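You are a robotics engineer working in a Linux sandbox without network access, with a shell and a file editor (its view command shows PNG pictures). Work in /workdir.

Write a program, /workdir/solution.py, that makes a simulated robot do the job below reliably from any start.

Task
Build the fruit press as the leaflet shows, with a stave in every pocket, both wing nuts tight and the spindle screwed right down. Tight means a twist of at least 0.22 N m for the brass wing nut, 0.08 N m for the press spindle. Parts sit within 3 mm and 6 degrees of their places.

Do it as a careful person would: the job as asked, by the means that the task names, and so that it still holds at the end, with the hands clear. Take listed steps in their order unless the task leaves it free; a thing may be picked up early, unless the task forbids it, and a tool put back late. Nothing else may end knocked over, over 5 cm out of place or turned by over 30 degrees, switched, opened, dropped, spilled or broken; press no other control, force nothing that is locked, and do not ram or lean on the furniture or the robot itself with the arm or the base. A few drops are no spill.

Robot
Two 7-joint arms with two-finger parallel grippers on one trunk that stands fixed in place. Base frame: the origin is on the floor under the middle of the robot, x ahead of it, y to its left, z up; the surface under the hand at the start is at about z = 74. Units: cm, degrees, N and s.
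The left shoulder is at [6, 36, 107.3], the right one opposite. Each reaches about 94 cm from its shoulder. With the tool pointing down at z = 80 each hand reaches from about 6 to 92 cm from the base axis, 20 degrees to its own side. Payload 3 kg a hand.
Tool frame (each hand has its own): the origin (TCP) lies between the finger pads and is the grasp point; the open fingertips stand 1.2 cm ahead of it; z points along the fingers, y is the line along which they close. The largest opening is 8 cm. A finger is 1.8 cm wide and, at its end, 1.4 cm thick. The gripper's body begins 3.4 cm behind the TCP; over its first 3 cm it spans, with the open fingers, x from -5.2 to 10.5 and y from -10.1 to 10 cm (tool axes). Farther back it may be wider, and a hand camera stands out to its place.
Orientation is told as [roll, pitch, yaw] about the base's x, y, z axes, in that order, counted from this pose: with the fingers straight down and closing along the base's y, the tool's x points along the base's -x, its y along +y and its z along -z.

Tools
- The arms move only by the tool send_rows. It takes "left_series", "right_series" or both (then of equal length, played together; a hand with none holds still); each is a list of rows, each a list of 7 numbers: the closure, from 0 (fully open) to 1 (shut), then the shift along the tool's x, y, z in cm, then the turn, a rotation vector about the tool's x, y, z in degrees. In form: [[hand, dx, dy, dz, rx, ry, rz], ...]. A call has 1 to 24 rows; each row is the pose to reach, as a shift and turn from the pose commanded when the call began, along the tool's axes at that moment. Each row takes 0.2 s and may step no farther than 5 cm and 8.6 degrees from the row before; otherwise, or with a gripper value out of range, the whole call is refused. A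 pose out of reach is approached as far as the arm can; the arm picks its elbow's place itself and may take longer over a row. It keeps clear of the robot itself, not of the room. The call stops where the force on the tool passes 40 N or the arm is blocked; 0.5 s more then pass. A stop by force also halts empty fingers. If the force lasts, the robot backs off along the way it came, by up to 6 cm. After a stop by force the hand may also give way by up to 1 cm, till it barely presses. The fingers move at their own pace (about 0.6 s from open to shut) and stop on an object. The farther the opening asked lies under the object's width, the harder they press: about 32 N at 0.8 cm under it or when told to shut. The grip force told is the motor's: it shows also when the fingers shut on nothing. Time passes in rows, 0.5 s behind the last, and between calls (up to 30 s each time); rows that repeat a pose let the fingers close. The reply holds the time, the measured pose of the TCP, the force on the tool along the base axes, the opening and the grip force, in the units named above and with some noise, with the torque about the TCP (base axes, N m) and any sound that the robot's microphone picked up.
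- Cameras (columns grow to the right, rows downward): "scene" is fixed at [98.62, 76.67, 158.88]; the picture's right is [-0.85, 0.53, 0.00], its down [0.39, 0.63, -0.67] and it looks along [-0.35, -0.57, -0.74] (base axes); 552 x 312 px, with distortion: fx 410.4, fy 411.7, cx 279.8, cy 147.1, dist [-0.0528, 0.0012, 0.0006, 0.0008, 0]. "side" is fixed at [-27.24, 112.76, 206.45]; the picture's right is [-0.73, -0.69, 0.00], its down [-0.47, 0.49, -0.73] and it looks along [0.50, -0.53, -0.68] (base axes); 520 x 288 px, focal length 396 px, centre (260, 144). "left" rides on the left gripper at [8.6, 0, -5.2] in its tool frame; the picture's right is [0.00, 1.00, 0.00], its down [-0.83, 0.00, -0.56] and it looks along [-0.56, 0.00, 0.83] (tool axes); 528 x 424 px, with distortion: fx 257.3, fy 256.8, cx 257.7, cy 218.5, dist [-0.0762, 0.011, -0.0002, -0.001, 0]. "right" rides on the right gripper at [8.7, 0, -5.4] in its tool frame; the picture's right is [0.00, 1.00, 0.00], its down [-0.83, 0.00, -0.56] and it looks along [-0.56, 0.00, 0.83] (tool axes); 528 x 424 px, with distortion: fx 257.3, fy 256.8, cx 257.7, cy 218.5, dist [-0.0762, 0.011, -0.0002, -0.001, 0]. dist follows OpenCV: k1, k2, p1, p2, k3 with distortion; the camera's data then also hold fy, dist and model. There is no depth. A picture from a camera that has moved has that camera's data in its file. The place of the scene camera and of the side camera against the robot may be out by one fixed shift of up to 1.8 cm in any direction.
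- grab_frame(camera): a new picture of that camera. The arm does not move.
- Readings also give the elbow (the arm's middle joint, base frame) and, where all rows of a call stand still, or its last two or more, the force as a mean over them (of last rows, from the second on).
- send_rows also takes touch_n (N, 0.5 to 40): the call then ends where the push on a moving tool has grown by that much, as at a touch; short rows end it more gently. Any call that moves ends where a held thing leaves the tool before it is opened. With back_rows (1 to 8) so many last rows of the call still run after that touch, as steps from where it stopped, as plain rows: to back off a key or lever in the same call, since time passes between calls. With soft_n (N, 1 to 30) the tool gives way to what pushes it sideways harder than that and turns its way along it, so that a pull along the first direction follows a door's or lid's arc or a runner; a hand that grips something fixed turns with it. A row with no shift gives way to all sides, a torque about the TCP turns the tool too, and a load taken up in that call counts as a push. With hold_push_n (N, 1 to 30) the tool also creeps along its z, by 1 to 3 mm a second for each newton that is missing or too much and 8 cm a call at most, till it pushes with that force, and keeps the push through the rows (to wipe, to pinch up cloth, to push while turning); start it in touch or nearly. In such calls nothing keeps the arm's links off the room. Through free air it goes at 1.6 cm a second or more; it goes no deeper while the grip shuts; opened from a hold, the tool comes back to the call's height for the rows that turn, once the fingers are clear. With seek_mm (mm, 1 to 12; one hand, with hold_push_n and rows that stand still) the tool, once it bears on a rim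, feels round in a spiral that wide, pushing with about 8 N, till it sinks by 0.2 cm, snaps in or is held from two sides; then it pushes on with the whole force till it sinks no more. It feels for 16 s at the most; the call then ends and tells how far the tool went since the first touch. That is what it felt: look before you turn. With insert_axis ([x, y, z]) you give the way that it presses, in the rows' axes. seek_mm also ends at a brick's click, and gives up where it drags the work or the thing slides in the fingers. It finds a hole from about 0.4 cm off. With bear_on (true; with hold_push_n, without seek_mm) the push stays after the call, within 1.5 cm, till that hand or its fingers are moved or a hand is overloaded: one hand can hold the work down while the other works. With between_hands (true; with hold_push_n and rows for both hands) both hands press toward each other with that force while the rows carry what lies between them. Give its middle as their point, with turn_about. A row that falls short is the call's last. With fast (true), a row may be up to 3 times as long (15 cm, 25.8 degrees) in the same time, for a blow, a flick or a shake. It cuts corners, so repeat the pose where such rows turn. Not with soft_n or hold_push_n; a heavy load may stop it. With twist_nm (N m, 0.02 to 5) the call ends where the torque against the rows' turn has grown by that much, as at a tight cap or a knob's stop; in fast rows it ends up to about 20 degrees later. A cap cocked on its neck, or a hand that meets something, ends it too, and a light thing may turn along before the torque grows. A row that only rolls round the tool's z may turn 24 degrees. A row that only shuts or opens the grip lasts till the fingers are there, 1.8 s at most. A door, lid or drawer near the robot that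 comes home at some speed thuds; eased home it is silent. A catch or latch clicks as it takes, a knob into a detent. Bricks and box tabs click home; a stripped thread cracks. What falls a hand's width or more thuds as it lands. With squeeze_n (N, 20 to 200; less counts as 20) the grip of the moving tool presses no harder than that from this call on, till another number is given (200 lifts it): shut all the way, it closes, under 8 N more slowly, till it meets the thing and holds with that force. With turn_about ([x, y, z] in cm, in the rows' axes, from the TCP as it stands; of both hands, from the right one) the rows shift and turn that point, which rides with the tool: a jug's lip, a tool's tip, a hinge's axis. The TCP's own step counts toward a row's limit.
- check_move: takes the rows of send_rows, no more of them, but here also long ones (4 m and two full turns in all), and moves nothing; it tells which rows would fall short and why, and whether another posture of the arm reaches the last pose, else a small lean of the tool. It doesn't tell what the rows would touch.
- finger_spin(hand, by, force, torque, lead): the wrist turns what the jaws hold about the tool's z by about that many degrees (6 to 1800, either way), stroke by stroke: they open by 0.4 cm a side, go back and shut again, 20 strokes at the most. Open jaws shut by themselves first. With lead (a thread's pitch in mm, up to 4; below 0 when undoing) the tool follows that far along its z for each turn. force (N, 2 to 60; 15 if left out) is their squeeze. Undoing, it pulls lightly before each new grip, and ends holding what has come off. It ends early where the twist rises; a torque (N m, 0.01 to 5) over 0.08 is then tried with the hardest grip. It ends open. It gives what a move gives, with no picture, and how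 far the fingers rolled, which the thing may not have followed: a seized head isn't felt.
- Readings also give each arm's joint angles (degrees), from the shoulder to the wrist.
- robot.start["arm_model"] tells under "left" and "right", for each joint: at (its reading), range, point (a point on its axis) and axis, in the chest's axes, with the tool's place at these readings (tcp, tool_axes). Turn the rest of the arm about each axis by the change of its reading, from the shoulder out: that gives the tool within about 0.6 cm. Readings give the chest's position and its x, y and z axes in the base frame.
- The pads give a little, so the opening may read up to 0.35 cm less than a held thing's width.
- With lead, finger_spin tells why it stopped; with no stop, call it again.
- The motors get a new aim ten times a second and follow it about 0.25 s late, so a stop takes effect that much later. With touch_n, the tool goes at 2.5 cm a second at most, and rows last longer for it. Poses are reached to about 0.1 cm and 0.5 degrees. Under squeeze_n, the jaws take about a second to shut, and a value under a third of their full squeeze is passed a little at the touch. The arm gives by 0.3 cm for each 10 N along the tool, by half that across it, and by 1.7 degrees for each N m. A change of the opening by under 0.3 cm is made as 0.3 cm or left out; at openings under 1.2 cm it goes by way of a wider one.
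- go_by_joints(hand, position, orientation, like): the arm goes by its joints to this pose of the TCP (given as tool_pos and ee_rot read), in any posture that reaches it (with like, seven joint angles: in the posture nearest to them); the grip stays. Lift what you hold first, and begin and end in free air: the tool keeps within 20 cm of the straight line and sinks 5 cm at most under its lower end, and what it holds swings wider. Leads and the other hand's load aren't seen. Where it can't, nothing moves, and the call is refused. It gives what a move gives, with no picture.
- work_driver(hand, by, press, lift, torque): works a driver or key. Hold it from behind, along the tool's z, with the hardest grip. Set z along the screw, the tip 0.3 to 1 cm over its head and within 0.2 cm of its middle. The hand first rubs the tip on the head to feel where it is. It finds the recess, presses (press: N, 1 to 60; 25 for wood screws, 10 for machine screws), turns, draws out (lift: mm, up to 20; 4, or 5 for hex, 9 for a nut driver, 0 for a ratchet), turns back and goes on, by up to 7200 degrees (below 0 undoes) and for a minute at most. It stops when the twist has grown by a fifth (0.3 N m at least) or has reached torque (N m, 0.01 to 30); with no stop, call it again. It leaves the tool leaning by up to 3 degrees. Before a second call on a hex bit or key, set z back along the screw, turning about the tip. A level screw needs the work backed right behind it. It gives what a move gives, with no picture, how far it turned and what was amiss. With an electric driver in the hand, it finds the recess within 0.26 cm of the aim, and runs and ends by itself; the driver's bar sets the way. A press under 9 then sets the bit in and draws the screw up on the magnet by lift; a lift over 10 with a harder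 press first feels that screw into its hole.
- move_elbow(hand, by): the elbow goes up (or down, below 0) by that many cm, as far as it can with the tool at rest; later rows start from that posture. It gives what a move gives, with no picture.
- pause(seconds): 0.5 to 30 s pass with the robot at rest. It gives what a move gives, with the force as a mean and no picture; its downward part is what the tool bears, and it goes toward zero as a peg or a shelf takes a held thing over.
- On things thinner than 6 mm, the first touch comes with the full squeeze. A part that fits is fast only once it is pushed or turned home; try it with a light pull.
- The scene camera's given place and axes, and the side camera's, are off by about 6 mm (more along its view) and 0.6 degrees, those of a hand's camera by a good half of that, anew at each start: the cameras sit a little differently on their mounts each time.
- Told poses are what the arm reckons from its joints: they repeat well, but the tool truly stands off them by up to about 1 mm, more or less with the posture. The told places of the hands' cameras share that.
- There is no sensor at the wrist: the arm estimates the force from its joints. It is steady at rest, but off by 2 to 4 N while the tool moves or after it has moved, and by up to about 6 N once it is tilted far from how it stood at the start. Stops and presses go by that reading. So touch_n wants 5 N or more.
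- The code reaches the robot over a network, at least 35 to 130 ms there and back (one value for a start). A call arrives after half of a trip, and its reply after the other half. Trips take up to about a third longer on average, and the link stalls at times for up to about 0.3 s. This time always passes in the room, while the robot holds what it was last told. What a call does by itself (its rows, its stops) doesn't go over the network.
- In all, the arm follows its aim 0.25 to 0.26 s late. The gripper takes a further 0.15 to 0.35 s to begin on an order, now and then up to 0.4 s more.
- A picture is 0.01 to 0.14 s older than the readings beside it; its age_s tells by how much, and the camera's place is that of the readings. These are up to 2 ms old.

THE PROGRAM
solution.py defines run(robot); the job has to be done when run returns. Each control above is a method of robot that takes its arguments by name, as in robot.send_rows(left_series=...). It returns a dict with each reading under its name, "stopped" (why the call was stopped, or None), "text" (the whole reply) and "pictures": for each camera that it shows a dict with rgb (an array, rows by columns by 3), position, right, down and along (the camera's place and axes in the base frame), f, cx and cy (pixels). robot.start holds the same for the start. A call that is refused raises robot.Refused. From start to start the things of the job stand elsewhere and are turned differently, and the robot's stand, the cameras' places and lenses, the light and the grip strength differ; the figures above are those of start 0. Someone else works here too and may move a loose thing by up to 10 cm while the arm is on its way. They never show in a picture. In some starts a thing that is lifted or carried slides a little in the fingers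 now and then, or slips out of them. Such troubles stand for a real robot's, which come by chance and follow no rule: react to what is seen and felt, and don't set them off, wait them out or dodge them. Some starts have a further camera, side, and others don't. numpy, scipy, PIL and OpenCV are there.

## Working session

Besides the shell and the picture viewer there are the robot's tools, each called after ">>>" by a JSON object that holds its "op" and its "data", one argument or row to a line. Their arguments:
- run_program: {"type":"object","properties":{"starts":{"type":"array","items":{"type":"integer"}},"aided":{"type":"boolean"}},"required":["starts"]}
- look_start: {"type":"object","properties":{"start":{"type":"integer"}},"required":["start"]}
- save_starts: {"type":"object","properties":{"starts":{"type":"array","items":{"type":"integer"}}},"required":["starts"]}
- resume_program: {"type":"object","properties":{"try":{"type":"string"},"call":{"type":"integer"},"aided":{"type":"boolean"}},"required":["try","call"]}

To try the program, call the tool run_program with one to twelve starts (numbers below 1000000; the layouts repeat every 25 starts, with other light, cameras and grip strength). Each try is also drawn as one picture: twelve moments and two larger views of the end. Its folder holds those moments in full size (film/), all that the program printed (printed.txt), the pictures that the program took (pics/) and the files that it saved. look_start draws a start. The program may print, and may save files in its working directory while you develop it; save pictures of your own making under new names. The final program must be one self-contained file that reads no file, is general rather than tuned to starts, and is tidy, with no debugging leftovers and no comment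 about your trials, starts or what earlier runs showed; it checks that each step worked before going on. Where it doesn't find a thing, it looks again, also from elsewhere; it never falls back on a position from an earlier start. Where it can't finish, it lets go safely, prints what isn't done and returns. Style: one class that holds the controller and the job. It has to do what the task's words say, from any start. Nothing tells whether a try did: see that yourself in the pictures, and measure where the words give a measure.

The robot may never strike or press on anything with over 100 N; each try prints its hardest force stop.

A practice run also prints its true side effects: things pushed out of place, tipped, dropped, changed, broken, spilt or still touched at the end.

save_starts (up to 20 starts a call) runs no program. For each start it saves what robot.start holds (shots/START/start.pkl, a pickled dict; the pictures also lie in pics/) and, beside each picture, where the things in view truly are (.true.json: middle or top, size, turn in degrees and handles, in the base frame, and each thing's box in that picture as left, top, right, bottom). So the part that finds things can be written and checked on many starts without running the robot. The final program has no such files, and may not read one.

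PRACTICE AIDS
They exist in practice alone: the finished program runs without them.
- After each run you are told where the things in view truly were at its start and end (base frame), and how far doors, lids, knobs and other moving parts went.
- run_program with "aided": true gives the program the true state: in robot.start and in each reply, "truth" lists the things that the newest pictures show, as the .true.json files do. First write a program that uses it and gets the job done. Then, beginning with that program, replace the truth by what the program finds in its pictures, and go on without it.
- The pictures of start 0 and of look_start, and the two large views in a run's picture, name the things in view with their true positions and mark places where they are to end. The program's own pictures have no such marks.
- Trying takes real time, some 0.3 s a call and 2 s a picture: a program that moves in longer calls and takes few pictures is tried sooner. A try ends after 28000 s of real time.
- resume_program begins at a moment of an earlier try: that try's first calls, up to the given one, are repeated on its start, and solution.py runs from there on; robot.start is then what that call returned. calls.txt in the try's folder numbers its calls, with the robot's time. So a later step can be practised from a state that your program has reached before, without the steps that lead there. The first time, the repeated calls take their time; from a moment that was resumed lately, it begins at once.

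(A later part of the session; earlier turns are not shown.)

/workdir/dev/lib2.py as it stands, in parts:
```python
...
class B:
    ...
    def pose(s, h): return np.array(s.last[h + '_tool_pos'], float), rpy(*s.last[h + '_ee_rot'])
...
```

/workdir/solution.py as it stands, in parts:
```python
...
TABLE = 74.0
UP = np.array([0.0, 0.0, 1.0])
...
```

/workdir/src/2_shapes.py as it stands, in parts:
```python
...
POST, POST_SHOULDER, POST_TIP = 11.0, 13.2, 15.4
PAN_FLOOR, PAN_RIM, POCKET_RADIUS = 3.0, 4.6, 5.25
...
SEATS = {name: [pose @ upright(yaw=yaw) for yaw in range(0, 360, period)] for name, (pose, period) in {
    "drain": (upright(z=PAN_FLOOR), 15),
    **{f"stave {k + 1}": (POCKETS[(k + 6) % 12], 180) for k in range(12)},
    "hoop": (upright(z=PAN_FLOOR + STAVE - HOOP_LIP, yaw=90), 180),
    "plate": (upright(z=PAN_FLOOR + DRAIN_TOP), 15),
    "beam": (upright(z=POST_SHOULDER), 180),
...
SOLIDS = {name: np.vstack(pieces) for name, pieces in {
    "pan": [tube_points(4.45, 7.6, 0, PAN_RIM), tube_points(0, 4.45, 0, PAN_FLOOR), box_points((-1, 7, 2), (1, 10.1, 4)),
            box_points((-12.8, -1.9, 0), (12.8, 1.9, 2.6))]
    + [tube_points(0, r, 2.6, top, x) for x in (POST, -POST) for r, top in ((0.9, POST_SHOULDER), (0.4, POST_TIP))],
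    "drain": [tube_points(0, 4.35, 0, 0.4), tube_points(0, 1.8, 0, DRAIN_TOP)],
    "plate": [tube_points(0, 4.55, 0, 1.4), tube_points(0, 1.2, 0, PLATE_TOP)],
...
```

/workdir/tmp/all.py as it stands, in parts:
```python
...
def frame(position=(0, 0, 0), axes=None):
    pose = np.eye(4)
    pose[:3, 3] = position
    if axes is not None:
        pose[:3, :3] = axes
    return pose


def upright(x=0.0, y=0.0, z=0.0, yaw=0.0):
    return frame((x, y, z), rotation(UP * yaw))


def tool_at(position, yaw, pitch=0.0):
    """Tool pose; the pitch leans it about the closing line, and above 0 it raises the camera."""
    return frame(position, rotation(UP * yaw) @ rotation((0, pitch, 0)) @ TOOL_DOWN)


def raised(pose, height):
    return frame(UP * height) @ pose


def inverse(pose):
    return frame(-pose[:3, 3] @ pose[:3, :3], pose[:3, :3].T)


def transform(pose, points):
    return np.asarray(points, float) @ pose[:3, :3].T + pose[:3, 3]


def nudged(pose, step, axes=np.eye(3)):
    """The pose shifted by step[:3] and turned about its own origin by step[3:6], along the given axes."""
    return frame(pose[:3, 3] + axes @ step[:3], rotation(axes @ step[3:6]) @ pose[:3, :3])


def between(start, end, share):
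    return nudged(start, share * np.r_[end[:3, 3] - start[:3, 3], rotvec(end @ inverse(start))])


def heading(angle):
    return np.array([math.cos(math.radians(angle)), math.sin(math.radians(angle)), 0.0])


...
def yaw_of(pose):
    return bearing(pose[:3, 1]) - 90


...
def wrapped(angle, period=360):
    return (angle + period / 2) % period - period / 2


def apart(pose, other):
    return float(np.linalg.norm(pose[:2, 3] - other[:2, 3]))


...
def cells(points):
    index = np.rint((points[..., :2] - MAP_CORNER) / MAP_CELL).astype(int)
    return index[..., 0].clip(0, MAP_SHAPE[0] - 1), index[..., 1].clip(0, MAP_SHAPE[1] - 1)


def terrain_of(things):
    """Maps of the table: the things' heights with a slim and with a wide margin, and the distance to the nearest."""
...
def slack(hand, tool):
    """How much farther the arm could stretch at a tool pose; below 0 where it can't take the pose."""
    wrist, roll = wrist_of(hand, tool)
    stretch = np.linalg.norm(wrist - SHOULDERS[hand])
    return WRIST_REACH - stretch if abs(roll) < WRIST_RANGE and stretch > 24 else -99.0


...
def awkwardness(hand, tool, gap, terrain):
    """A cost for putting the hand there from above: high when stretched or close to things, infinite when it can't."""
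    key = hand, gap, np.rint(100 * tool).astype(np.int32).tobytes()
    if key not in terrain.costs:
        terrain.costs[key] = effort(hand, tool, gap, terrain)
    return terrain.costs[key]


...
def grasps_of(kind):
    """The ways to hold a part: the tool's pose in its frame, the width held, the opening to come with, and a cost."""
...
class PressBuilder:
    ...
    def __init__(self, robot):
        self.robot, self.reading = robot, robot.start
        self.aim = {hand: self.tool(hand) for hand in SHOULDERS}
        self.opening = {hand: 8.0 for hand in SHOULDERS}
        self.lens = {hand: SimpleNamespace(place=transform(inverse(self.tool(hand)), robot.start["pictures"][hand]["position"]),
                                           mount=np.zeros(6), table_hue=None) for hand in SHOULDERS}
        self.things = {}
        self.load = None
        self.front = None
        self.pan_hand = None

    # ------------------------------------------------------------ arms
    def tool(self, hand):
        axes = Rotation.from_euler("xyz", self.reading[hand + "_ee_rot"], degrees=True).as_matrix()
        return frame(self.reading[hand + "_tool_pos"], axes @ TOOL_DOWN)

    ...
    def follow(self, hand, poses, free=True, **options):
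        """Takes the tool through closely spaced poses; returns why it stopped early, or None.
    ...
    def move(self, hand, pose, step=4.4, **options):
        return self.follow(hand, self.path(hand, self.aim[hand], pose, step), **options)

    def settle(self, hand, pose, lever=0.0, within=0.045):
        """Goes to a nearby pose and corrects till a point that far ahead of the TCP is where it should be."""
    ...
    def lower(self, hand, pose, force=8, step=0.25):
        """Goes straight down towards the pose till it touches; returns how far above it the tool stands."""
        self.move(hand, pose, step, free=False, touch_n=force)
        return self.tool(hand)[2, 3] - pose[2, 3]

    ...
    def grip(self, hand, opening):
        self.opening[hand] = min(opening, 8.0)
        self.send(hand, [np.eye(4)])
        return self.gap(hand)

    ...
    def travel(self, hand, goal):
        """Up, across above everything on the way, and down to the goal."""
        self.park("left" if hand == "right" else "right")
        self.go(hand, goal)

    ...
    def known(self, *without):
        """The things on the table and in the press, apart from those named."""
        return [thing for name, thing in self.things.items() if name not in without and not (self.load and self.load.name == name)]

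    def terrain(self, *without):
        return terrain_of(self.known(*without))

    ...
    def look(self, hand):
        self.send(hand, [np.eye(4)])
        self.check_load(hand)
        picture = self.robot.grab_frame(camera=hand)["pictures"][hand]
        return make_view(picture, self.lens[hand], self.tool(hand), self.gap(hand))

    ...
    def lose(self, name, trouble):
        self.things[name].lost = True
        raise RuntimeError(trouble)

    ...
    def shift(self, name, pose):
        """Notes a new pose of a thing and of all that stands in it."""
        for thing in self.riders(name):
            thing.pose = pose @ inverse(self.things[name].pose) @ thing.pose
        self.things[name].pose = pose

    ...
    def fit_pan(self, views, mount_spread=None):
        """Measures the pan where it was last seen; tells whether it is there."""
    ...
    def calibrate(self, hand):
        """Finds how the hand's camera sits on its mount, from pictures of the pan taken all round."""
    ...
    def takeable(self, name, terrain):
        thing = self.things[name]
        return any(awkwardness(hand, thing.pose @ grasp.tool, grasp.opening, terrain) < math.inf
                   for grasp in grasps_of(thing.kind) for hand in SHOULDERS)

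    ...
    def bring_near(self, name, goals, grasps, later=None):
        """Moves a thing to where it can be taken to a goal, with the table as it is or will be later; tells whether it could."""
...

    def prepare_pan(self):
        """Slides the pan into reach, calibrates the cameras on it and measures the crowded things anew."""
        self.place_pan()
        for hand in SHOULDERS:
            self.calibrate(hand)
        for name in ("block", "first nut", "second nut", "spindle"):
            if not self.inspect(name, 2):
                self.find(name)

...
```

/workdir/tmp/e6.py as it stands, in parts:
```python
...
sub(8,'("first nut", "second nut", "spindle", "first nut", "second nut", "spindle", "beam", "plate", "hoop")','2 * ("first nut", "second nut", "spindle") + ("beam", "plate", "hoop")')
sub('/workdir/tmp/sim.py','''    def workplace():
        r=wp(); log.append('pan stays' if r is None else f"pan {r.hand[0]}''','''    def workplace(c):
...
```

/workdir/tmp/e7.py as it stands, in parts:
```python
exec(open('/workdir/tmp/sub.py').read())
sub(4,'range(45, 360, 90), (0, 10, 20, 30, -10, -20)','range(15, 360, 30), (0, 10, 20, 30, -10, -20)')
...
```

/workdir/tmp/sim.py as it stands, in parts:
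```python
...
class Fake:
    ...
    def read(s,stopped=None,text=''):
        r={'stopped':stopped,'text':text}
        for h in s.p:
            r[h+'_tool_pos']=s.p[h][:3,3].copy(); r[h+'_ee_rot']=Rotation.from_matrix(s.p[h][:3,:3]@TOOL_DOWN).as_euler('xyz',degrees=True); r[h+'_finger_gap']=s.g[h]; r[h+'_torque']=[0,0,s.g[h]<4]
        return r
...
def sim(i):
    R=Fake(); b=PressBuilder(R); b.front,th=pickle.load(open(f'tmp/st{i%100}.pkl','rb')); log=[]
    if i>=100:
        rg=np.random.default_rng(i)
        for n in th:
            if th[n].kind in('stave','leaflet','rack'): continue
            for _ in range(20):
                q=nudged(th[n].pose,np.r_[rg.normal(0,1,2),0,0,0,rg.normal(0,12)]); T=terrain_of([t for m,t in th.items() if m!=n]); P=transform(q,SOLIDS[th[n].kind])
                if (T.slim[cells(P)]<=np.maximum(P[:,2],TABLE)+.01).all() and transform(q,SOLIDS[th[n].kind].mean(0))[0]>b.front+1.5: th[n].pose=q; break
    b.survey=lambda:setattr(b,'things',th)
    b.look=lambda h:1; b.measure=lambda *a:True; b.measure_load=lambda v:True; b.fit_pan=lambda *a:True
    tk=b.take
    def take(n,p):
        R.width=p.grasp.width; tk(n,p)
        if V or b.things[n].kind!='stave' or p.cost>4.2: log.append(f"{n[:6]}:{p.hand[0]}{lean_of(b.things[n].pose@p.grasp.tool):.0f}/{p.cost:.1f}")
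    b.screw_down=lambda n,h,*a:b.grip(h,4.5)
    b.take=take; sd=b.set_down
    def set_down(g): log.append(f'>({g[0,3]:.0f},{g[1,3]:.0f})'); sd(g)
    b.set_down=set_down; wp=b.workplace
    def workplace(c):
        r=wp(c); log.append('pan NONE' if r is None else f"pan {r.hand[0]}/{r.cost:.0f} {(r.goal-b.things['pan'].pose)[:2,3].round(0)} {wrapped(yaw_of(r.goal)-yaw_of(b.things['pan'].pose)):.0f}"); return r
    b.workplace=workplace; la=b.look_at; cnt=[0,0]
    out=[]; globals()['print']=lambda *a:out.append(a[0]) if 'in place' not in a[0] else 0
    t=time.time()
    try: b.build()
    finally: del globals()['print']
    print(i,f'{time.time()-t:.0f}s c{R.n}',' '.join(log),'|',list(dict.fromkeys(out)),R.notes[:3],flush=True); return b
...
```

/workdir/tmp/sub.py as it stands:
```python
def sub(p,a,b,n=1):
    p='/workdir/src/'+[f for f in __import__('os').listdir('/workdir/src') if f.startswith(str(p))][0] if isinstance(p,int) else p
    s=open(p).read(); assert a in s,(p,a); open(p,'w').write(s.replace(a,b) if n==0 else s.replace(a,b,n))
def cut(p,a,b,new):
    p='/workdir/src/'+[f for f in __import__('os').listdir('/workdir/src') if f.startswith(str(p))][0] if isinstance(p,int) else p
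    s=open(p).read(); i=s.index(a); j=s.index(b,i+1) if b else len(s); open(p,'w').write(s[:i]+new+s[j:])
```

```bash
cd /workdir && cat > tmp/e8.py <<'EOF'
exec(open('/workdir/tmp/sub.py').read())
cut(8,'    def workplace(','    def prepare_pan(','''    def pan_room(self, pose, terrain):
        outline = SOLIDS["pan"][SOLIDS["pan"][:, 2] == 0][::6]
        points = transform(pose, outline)
        return terrain.distance[cells(points)].min(), points[:, 0].min() - self.front

    def workplace(self, cleared=()):
        """The easiest slide of the pan to where the left hand reaches every pocket, the right hand both posts, and the
        loose parts can still be taken; those named are to be cleared out of its way. None if there is no such slide."""
        pan, others, with_pan = self.things["pan"].pose, self.terrain("pan", *cleared), self.terrain(*cleared)

        def cost(pose):
            posts = transform(pose, [(POST, 0, 0), (-POST, 0, 0)])
            right = np.linalg.norm((posts - SHOULDERS["right"])[:, :2], axis=1).max()
            left = np.linalg.norm((pose[:3, 3] - SHOULDERS["left"])[:2]) + POCKET_RADIUS
            room, edge = self.pan_room(pose, others)
            if max(right, left) > 78.5 or edge < 0.5:
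                return math.inf
            return (0.4 * max(0, right - 73) ** 2 + 0.4 * max(0, left - 73) ** 2 + 0.5 * max(0, 6 - room) ** 2 + max(0, 3 - edge) ** 2
                    + 0.25 * apart(pose, pan) + abs(wrapped(yaw_of(pose) - yaw_of(pan))) / 20 + 2 * (pose is not pan))

        goals = [pan] + [nudged(pan, np.r_[dx, dy, 0, 0, 0, turn])
                         for dx in range(-26, 5, 2) for dy in range(-16, 13, 2) for turn in range(-90, 91, 15)]
        costs, tight = np.array([cost(goal) for goal in goals]), min(1.5, self.pan_room(pan, others)[0] - 0.2)
        holds = [(grasp.cost + awkwardness(hand, pan @ grasp.tool, grasp.opening, with_pan), hand, grasp)
                 for hand in SHOULDERS for grasp in grasps_of("pan")]
        holds = sorted((hold for hold in holds if hold[0] < math.inf), key=lambda hold: hold[0])
        loose = [name for name in SEATS if not self.things[name].carrier and name not in cleared and self.takeable(name, self.terrain("pan", name))]
        for k in np.argsort(costs)[:min(400, (costs < 40).sum())]:
            way = [between(pan, goals[k], share) for share in np.linspace(0, 1, 16)]
            if min(self.pan_room(pose, others)[0] for pose in way) < tight:
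                continue
            hold = next((hold for hold in holds if all(awkwardness(hold[1], pose @ hold[2].tool, 6.0, others) < 5 for pose in way[::3])), None)
            if k and not hold:
                continue
            moved = SimpleNamespace(kind="pan", pose=goals[k])
            blocked = next((name for name in loose if not self.takeable(name, terrain_of(self.known("pan", name, *cleared) + [moved]))), None)
            if not blocked:
                return SimpleNamespace(hold=hold if k else None, goal=goals[k], way=way, cost=costs[k])
            loose.sort(key=lambda name: name != blocked)
        return None

    def draw_pan_in(self):
        """Pulls the pan by the near side of its wall, when it is too far off for a hand to get in between its posts."""
        pan, others, with_pan, pulls = self.things["pan"].pose, self.terrain("pan"), self.terrain(), []
        for angle in range(15, 360, 30):
            goal = pan @ frame(5 * heading(angle))
            for hand in SHOULDERS:
                for yaw in (angle + 90, angle - 90):
                    grasp = SimpleNamespace(tool=tool_at(6.0 * heading(angle) + (PAN_RIM - 0.05) * UP, yaw), opening=5.0, closed=0.0)
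                    cost = awkwardness(hand, pan @ grasp.tool, grasp.opening, with_pan) + max(0.0, 3 - self.pan_room(goal, others)[0])
                    pulls.append((cost - slack(hand, goal @ grasp.tool) / 4, hand, grasp, goal))
        cost, hand, grasp, goal = min(pulls, key=lambda pull: pull[0])
        if cost == math.inf:
            raise RuntimeError("the pan can't be reached")
        self.slide_pan(hand, grasp, goal, 0.0)

    def place_pan(self):
        if not self.takeable("pan", self.terrain()):
            self.draw_pan_in()
        plan = self.workplace()
        if plan is None or plan.cost > 20:
            small = ("first nut", "second nut", "spindle")
            plan = self.workplace(small) or plan
            if plan is None:
                raise RuntimeError("there is no place for the pan that both hands reach")
            swept = [SimpleNamespace(kind="pan", pose=pose) for pose in plan.way]
            distance = terrain_of(swept).distance
            for name in small:
                if distance[cells(transform(self.things[name].pose, SOLIDS[self.things[name].kind]))].min() < 4:
                    self.calibrate("right")
                    if not self.bring_near(name, None, None, terrain_of(self.known(name) + swept)):
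                        raise RuntimeError(f"the {name} is in the pan's way")
        if plan.hold:
            self.slide_pan(*plan.hold[1:], plan.goal, 8.0)

    def slide_pan(self, hand, grasp, goal, opening):
        """Slides the pan with the fingers spread in its well or shut on its wall, taking much of its weight off the table."""
        pan = self.things["pan"]
        self.opening[hand] = 8.0
        self.travel(hand, raised(pan.pose @ grasp.tool, 13))
        if not self.fit_pan([self.look(hand)], (0.3, 0.3, 0.7, 0.3, 0.3, 0.3)):
            self.lose("pan", "the pan is not where it was seen")
        self.opening[hand] = grasp.opening
        self.settle(hand, raised(pan.pose @ grasp.tool, 12))
        self.move(hand, raised(pan.pose @ grasp.tool, 3))
        if self.lower(hand, pan.pose @ grasp.tool, 10, 0.5) > 0.3:
            self.move(hand, raised(self.aim[hand], 12))
            self.lose("pan", "the hand met something above the pan")
        self.grip(hand, opening)
        self.move(hand, raised(self.aim[hand], 0.6), 0.3, free=False)
        steps = math.ceil(max(apart(pan.pose, goal) / 0.8, abs(wrapped(yaw_of(goal) - yaw_of(pan.pose))) / 3))
        hold = inverse(pan.pose) @ self.aim[hand]
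        self.follow(hand, [between(pan.pose, goal, k / steps) @ hold for k in range(1, steps + 1)], free=False)
        self.move(hand, raised(self.aim[hand], -0.6), 0.3, free=False)
        moved = self.tool(hand) @ inverse(grasp.tool)
        self.shift("pan", upright(*moved[:2, 3], TABLE, yaw_of(moved)))
        self.grip(hand, grasp.opening)
        self.move(hand, raised(self.aim[hand], 13))
        if not self.fit_pan([self.look(hand)]):
            self.lose("pan", "the pan did not follow the hand")

''')
sub(8,', opening=5.0, closed=0.0)',', opening=5.0)')
sub(5,'        self.pan_hand = None\n','')
sub('/workdir/tmp/sim.py','def workplace(c):','def workplace(c=()):')
sub('/workdir/tmp/sim.py','pan {r.hand[0]}/','pan {r.hold and r.hold[1][0]}/')
sub('/workdir/tmp/sim.py',"    b.take=take;","    dp=b.draw_pan_in; b.draw_pan_in=lambda:(log.append('PULL'),dp())\n    b.take=take;")
EOF
python3 tmp/e8.py; (timeout 550 python3 tmp/sim.py 1 2 10 11 12 8 6 > tmp/s1.txt 2>&1 &) ; timeout 550 python3 tmp/sim.py 14 20 13 16 17 18 19 22 > tmp/s2.txt 2>&1; sleep 20; cut -c1-380 tmp/s1.txt tmp/s2.txt
```

```text
1 11s c340 pan NONE pan l/13 [-10.  -4.] -45 spindl:r0/3.6 >(60,-28) first :r0/1.5 >(72,-20) spindl:r40/1.2 drain:l0/2.0 hoop:r0/1.5 >(63,-52) hoop:r0/2.2 plate:l0/1.8 beam:r0/0.8 first :r0/1.5 second:l0/2.9 spindl:l0/2.1 | ['The press is built.'] []
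2 10s c331 pan l/7 [-12.  -4.] 30 first :r0/1.7 >(71,-24) spindl:r0/2.7 >(51,-51) spindl:r40/0.7 drain:l0/1.8 hoop:r0/4.4 plate:l12/1.5 >(74,48) plate:l0/1.8 beam:r0/0.8 first :r0/1.4 second:r0/3.0 spindl:r0/0.8 | ['The press is built.'] []
10 11s c341 PULL pan l/7 [-10.   2.] 45 second:r0/1.9 >(60,-36) spindl:r0/2.5 >(72,-41) spindl:r40/0.8 drain:l0/2.3 hoop:r0/2.3 plate:l12/1.8 >(79,48) plate:l0/1.8 beam:r0/0.0 first :r0/4.1 second:r0/1.4 spindl:r0/0.1 | ['The press is built.'] []
11 10s c75 pan l/21 [-12.  -6.] -60 pan l/21 [-12.  -6.] -60 first :r0/0.0 >(61,-20) spindl:r0/3.5 >(65,-57) spindl:r40/0.8 | ["Trouble: the drain can't be reached.", 'Not done: drain, stave 1, stave 2, stave 3, stave 4, stave 5, stave 6, stave 7, stave 8, stave 9, stave 10, stave 11, stave 12, hoop, plate, beam, first nut, second nut, spindle.'] []
12 9s c330 pan l/18 [-6. -4.] 30 first :r0/1.5 >(73,-24) spindl:r0/3.2 >(58,-42) spindl:r40/0.7 drain:l22/4.0 hoop:r0/4.6 plate:l22/2.8 >(76,28) plate:l0/1.8 beam:r12/2.1 first :r0/1.5 second:r0/3.9 spindl:r0/0.9 | ['The press is built.'] []
8 7s c314 pan l/19 [-14.  -4.] -45 spindl:r0/4.5 >(62,-44) spindl:r40/1.1 drain:l0/2.1 hoop:r0/2.4 plate:l0/1.8 beam:r32/3.9 first :r0/3.3 second:r0/2.8 spindl:r0/0.7 | ['The press is built.'] []
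6 13s c314 pan l/7 [-8.  4.] -60 drain:l36/5.4 >(59,-12) drain:r0/2.0 hoop:r0/3.1 plate:l22/2.5 >(75,52) plate:l0/1.8 beam:r0/0.8 first :r0/1.4 second:r0/2.7 spindl:r5/0.1 | ['The press is built.'] []
14 11s c335 PULL pan l/20 [-16.   4.] 45 spindl:r0/1.7 >(62,-48) spindl:r40/0.7 drain:l0/2.2 hoop:r0/2.5 plate:l22/2.7 >(80,40) plate:l0/1.8 beam:r0/0.9 first :r0/3.6 second:r0/1.5 spindl:r0/0.9 | ['The press is built.'] []
20 10s c341 pan l/6 [-2. -4.] 60 second:r0/0.6 >(73,-28) spindl:r40/2.4 drain:l30/5.2 >(80,20) drain:l0/1.8 hoop:r0/2.2 plate:l22/3.0 >(80,28) plate:l0/1.8 beam:r0/0.0 first :r0/1.5 second:r0/2.4 spindl:r0/0.1 | ['The press is built.'] []
13 14s c333 pan l/4 [-6. -2.] 0 spindl:r0/2.6 >(71,-32) spindl:r40/1.0 drain:r30/3.6 >(74,-12) drain:r0/1.8 hoop:r0/1.9 plate:l32/3.7 >(74,20) plate:l0/1.8 beam:r0/0.1 first :r0/1.4 second:r0/2.6 spindl:r0/0.1 | ['The press is built.'] []
16 10s c289 pan None/1 [0. 0.] 0 drain:l30/4.5 >(54,16) drain:l0/2.1 hoop:r0/2.1 plate:l0/2.7 beam:r0/0.0 first :r0/1.6 second:r0/1.5 spindl:r0/1.4 | ['The press is built.'] []
17 5s c322 pan l/11 [-8. -2.] -45 second:r0/1.6 >(51,-28) spindl:r0/2.6 >(51,-46) spindl:r40/0.7 drain:l0/2.2 hoop:r12/2.7 plate:l0/1.8 beam:r0/0.7 first :r0/1.5 second:r0/3.1 spindl:r0/0.7 | ['The press is built.'] []
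18 10s c320 pan l/5 [-4.  0.] 0 spindl:r0/1.7 >(58,-48) spindl:r40/0.7 drain:l12/2.9 hoop:r0/2.7 plate:l12/1.5 >(75,52) plate:l0/1.8 beam:r22/2.3 first :r0/1.4 second:r0/2.5 spindl:r0/0.1 | ['The press is built.'] []
19 7s c311 pan l/8 [-12.  -6.] -45 spindl:r0/3.4 >(66,-36) spindl:r40/0.7 drain:l0/1.8 hoop:r0/2.9 plate:l0/1.8 beam:r0/0.1 first :r0/2.2 second:r0/1.5 spindl:r0/1.8 | ['The press is built.'] []
22 8s c315 pan l/11 [-6. -4.] -60 spindl:r0/3.2 >(54,-56) spindl:r40/1.1 drain:l12/2.8 hoop:r0/2.8 plate:l0/1.8 beam:r0/1.3 first :r0/3.8 second:r0/1.5 spindl:l0/0.9 | ['The press is built.'] []
```

```bash
cd /workdir && wc -l src/*.py && cat mk.sh && cat dev/trace.py
```

```text
   90 src/1_geometry.py
  236 src/2_shapes.py
  217 src/3_vision.py
  130 src/4_room.py
  145 src/5_arms.py
  221 src/6_eyes.py
  139 src/7_handling.py
  230 src/8_job.py
   32 src/9_main.py
 1440 total
#!/bin/bash
# mk.sh [experiment]: builds solution.py; with an experiment file adds tracing
cd /workdir; if [ -z "$1" ]; then cat src/[0-9]*.py > solution.py; else cat src/[0-9]*.py dev/trace.py "$@" > solution.py; fi; python3 -m py_compile solution.py && wc -l solution.py

# ======== dev only: tracing
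import pickle as _pk, time as _time, traceback as _tb
np.set_printoptions(precision=2,suppress=True,linewidth=170)
def _x(p): return None if p is None else np.r_[p[:3,3],yaw_of(p),lean_of(p)].round(2)
_N=[0]; _C=[0]
import builtins as _bi
_LOG=[]
def print(*a):
    if not _LOG: _LOG.append(open('log.txt','w'))
    _bi.print(*a,file=_LOG[0],flush=True)
class _Rob:
    def __init__(s,r): s._r=r; s.start=r.start; s.Refused=r.Refused; s.pic=None; s.truth=None
    def __getattr__(s,n):
        f=getattr(s._r,n)
        def g(**k):
            o=f(**k); _C[0]+=1
            if n=='grab_frame': s.pic=o['pictures'][k['camera']]; s.truth=o.get('truth')
            ex=[x for x in o['text'].split('\n') if not x.startswith(('left_','right_','clock','chest','left joints','right joints','stops so far'))]
            if n not in('grab_frame','check_move') and ex and not('touch_n' in k and len(ex)==1 and 'as much as was asked' in ex[0]): print('      !!',_C[0],n,[e[:260] for e in ex])
            return o
        return g
def _wrap(name,fmt):
    f=getattr(PressBuilder,name,None)
    if f is None: return
    def g(s,*a,**k):
        r=f(s,*a,**k); print(fmt(s,r,*a,**k)); return r
    setattr(PressBuilder,name,g)
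_look=PressBuilder.look
def _lk(s,hand):
    v=_look(s,hand); _N[0]+=1
    _pk.dump({'pic':s.robot.pic,'read':{k:x for k,x in s.reading.items() if k!='pictures'},'truth':s.robot.truth,'mount':s.lens[hand].mount,'place':s.lens[hand].place,'hue':s.lens[hand].table_hue,'things':s.things,'load':s.load,'front':s.front},open(f'v{_N[0]:03d}_{hand}.pkl','wb'))
    return v
PressBuilder.look=_lk
_fit=fit
def fit(*a,**k):
    r=_fit(*a,**k); print(f'     v{_N[0]} fit share {r[1]:.2f} moved',r[0][:3,3]-a[2][:3,3],rotvec(r[0]@inverse(a[2])),'' if r[2] is None else r[2]); return r
def _st(s,h): l=s.reading; return f"c{_C[0]} t{l['clock']} {h[0]} {_x(s.tool(h))} F{l.get(h+'_mean force',l[h+'_contact_force'])} M{l[h+'_torque']} gap {l[h+'_finger_gap']}"
_wrap('lower',lambda s,r,h,p,*a,**k:f"    lower left {r:.2f} err {s.tool(h)[:2,3]-p[:2,3]} {rotvec(s.tool(h)@inverse(p))} "+_st(s,h)+(' stop' if s.reading['stopped'] else ''))
_wrap('take',lambda s,r,n,p:f"  took {n} cost {p.cost:.1f} at {_x(s.things[n].pose)} "+_st(s,p.hand))
_wrap('measure_load',lambda s,r,v:f"    hold {s.load.hold[:3,3]} {rotvec(s.load.hold@frame(axes=TOOL_DOWN))}")
_wrap('fit_pan',lambda s,r,*a:f"    pan {r} {_x(s.things['pan'].pose)}")
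def _save(b,tag): _pk.dump({k:v for k,v in b.__dict__.items() if k not in('robot','reading')},open(f'state_{tag}.pkl','wb')); print('== STATE',tag,'after call',_C[0])
def _truth(b,w=''):
    for t in b.robot.grab_frame(camera='scene').get('truth') or []:
        if w in t['name']: print('   T',t['name'],t['centre'],t['yaw'],t['tilt'],t['foot_top_z'])
def _load(robot,path):
    b=PressBuilder.__new__(PressBuilder); b.robot=_Rob(robot); b.reading=robot.start; b.__dict__.update(_pk.load(open(path,'rb')))
    for t in b.things.values():
        if not hasattr(t,'carrier'): t.carrier='pan' if t.fitted else 'rack' if t.kind=='stave' else None
    return b
_wrap('roll',lambda s,r,h,a,*x,**k:f"    roll {a:.0f} -> {wrist_of(h,s.tool(h))[1]:.0f} "+_st(s,h)+(' STOP' if r else ''))
```

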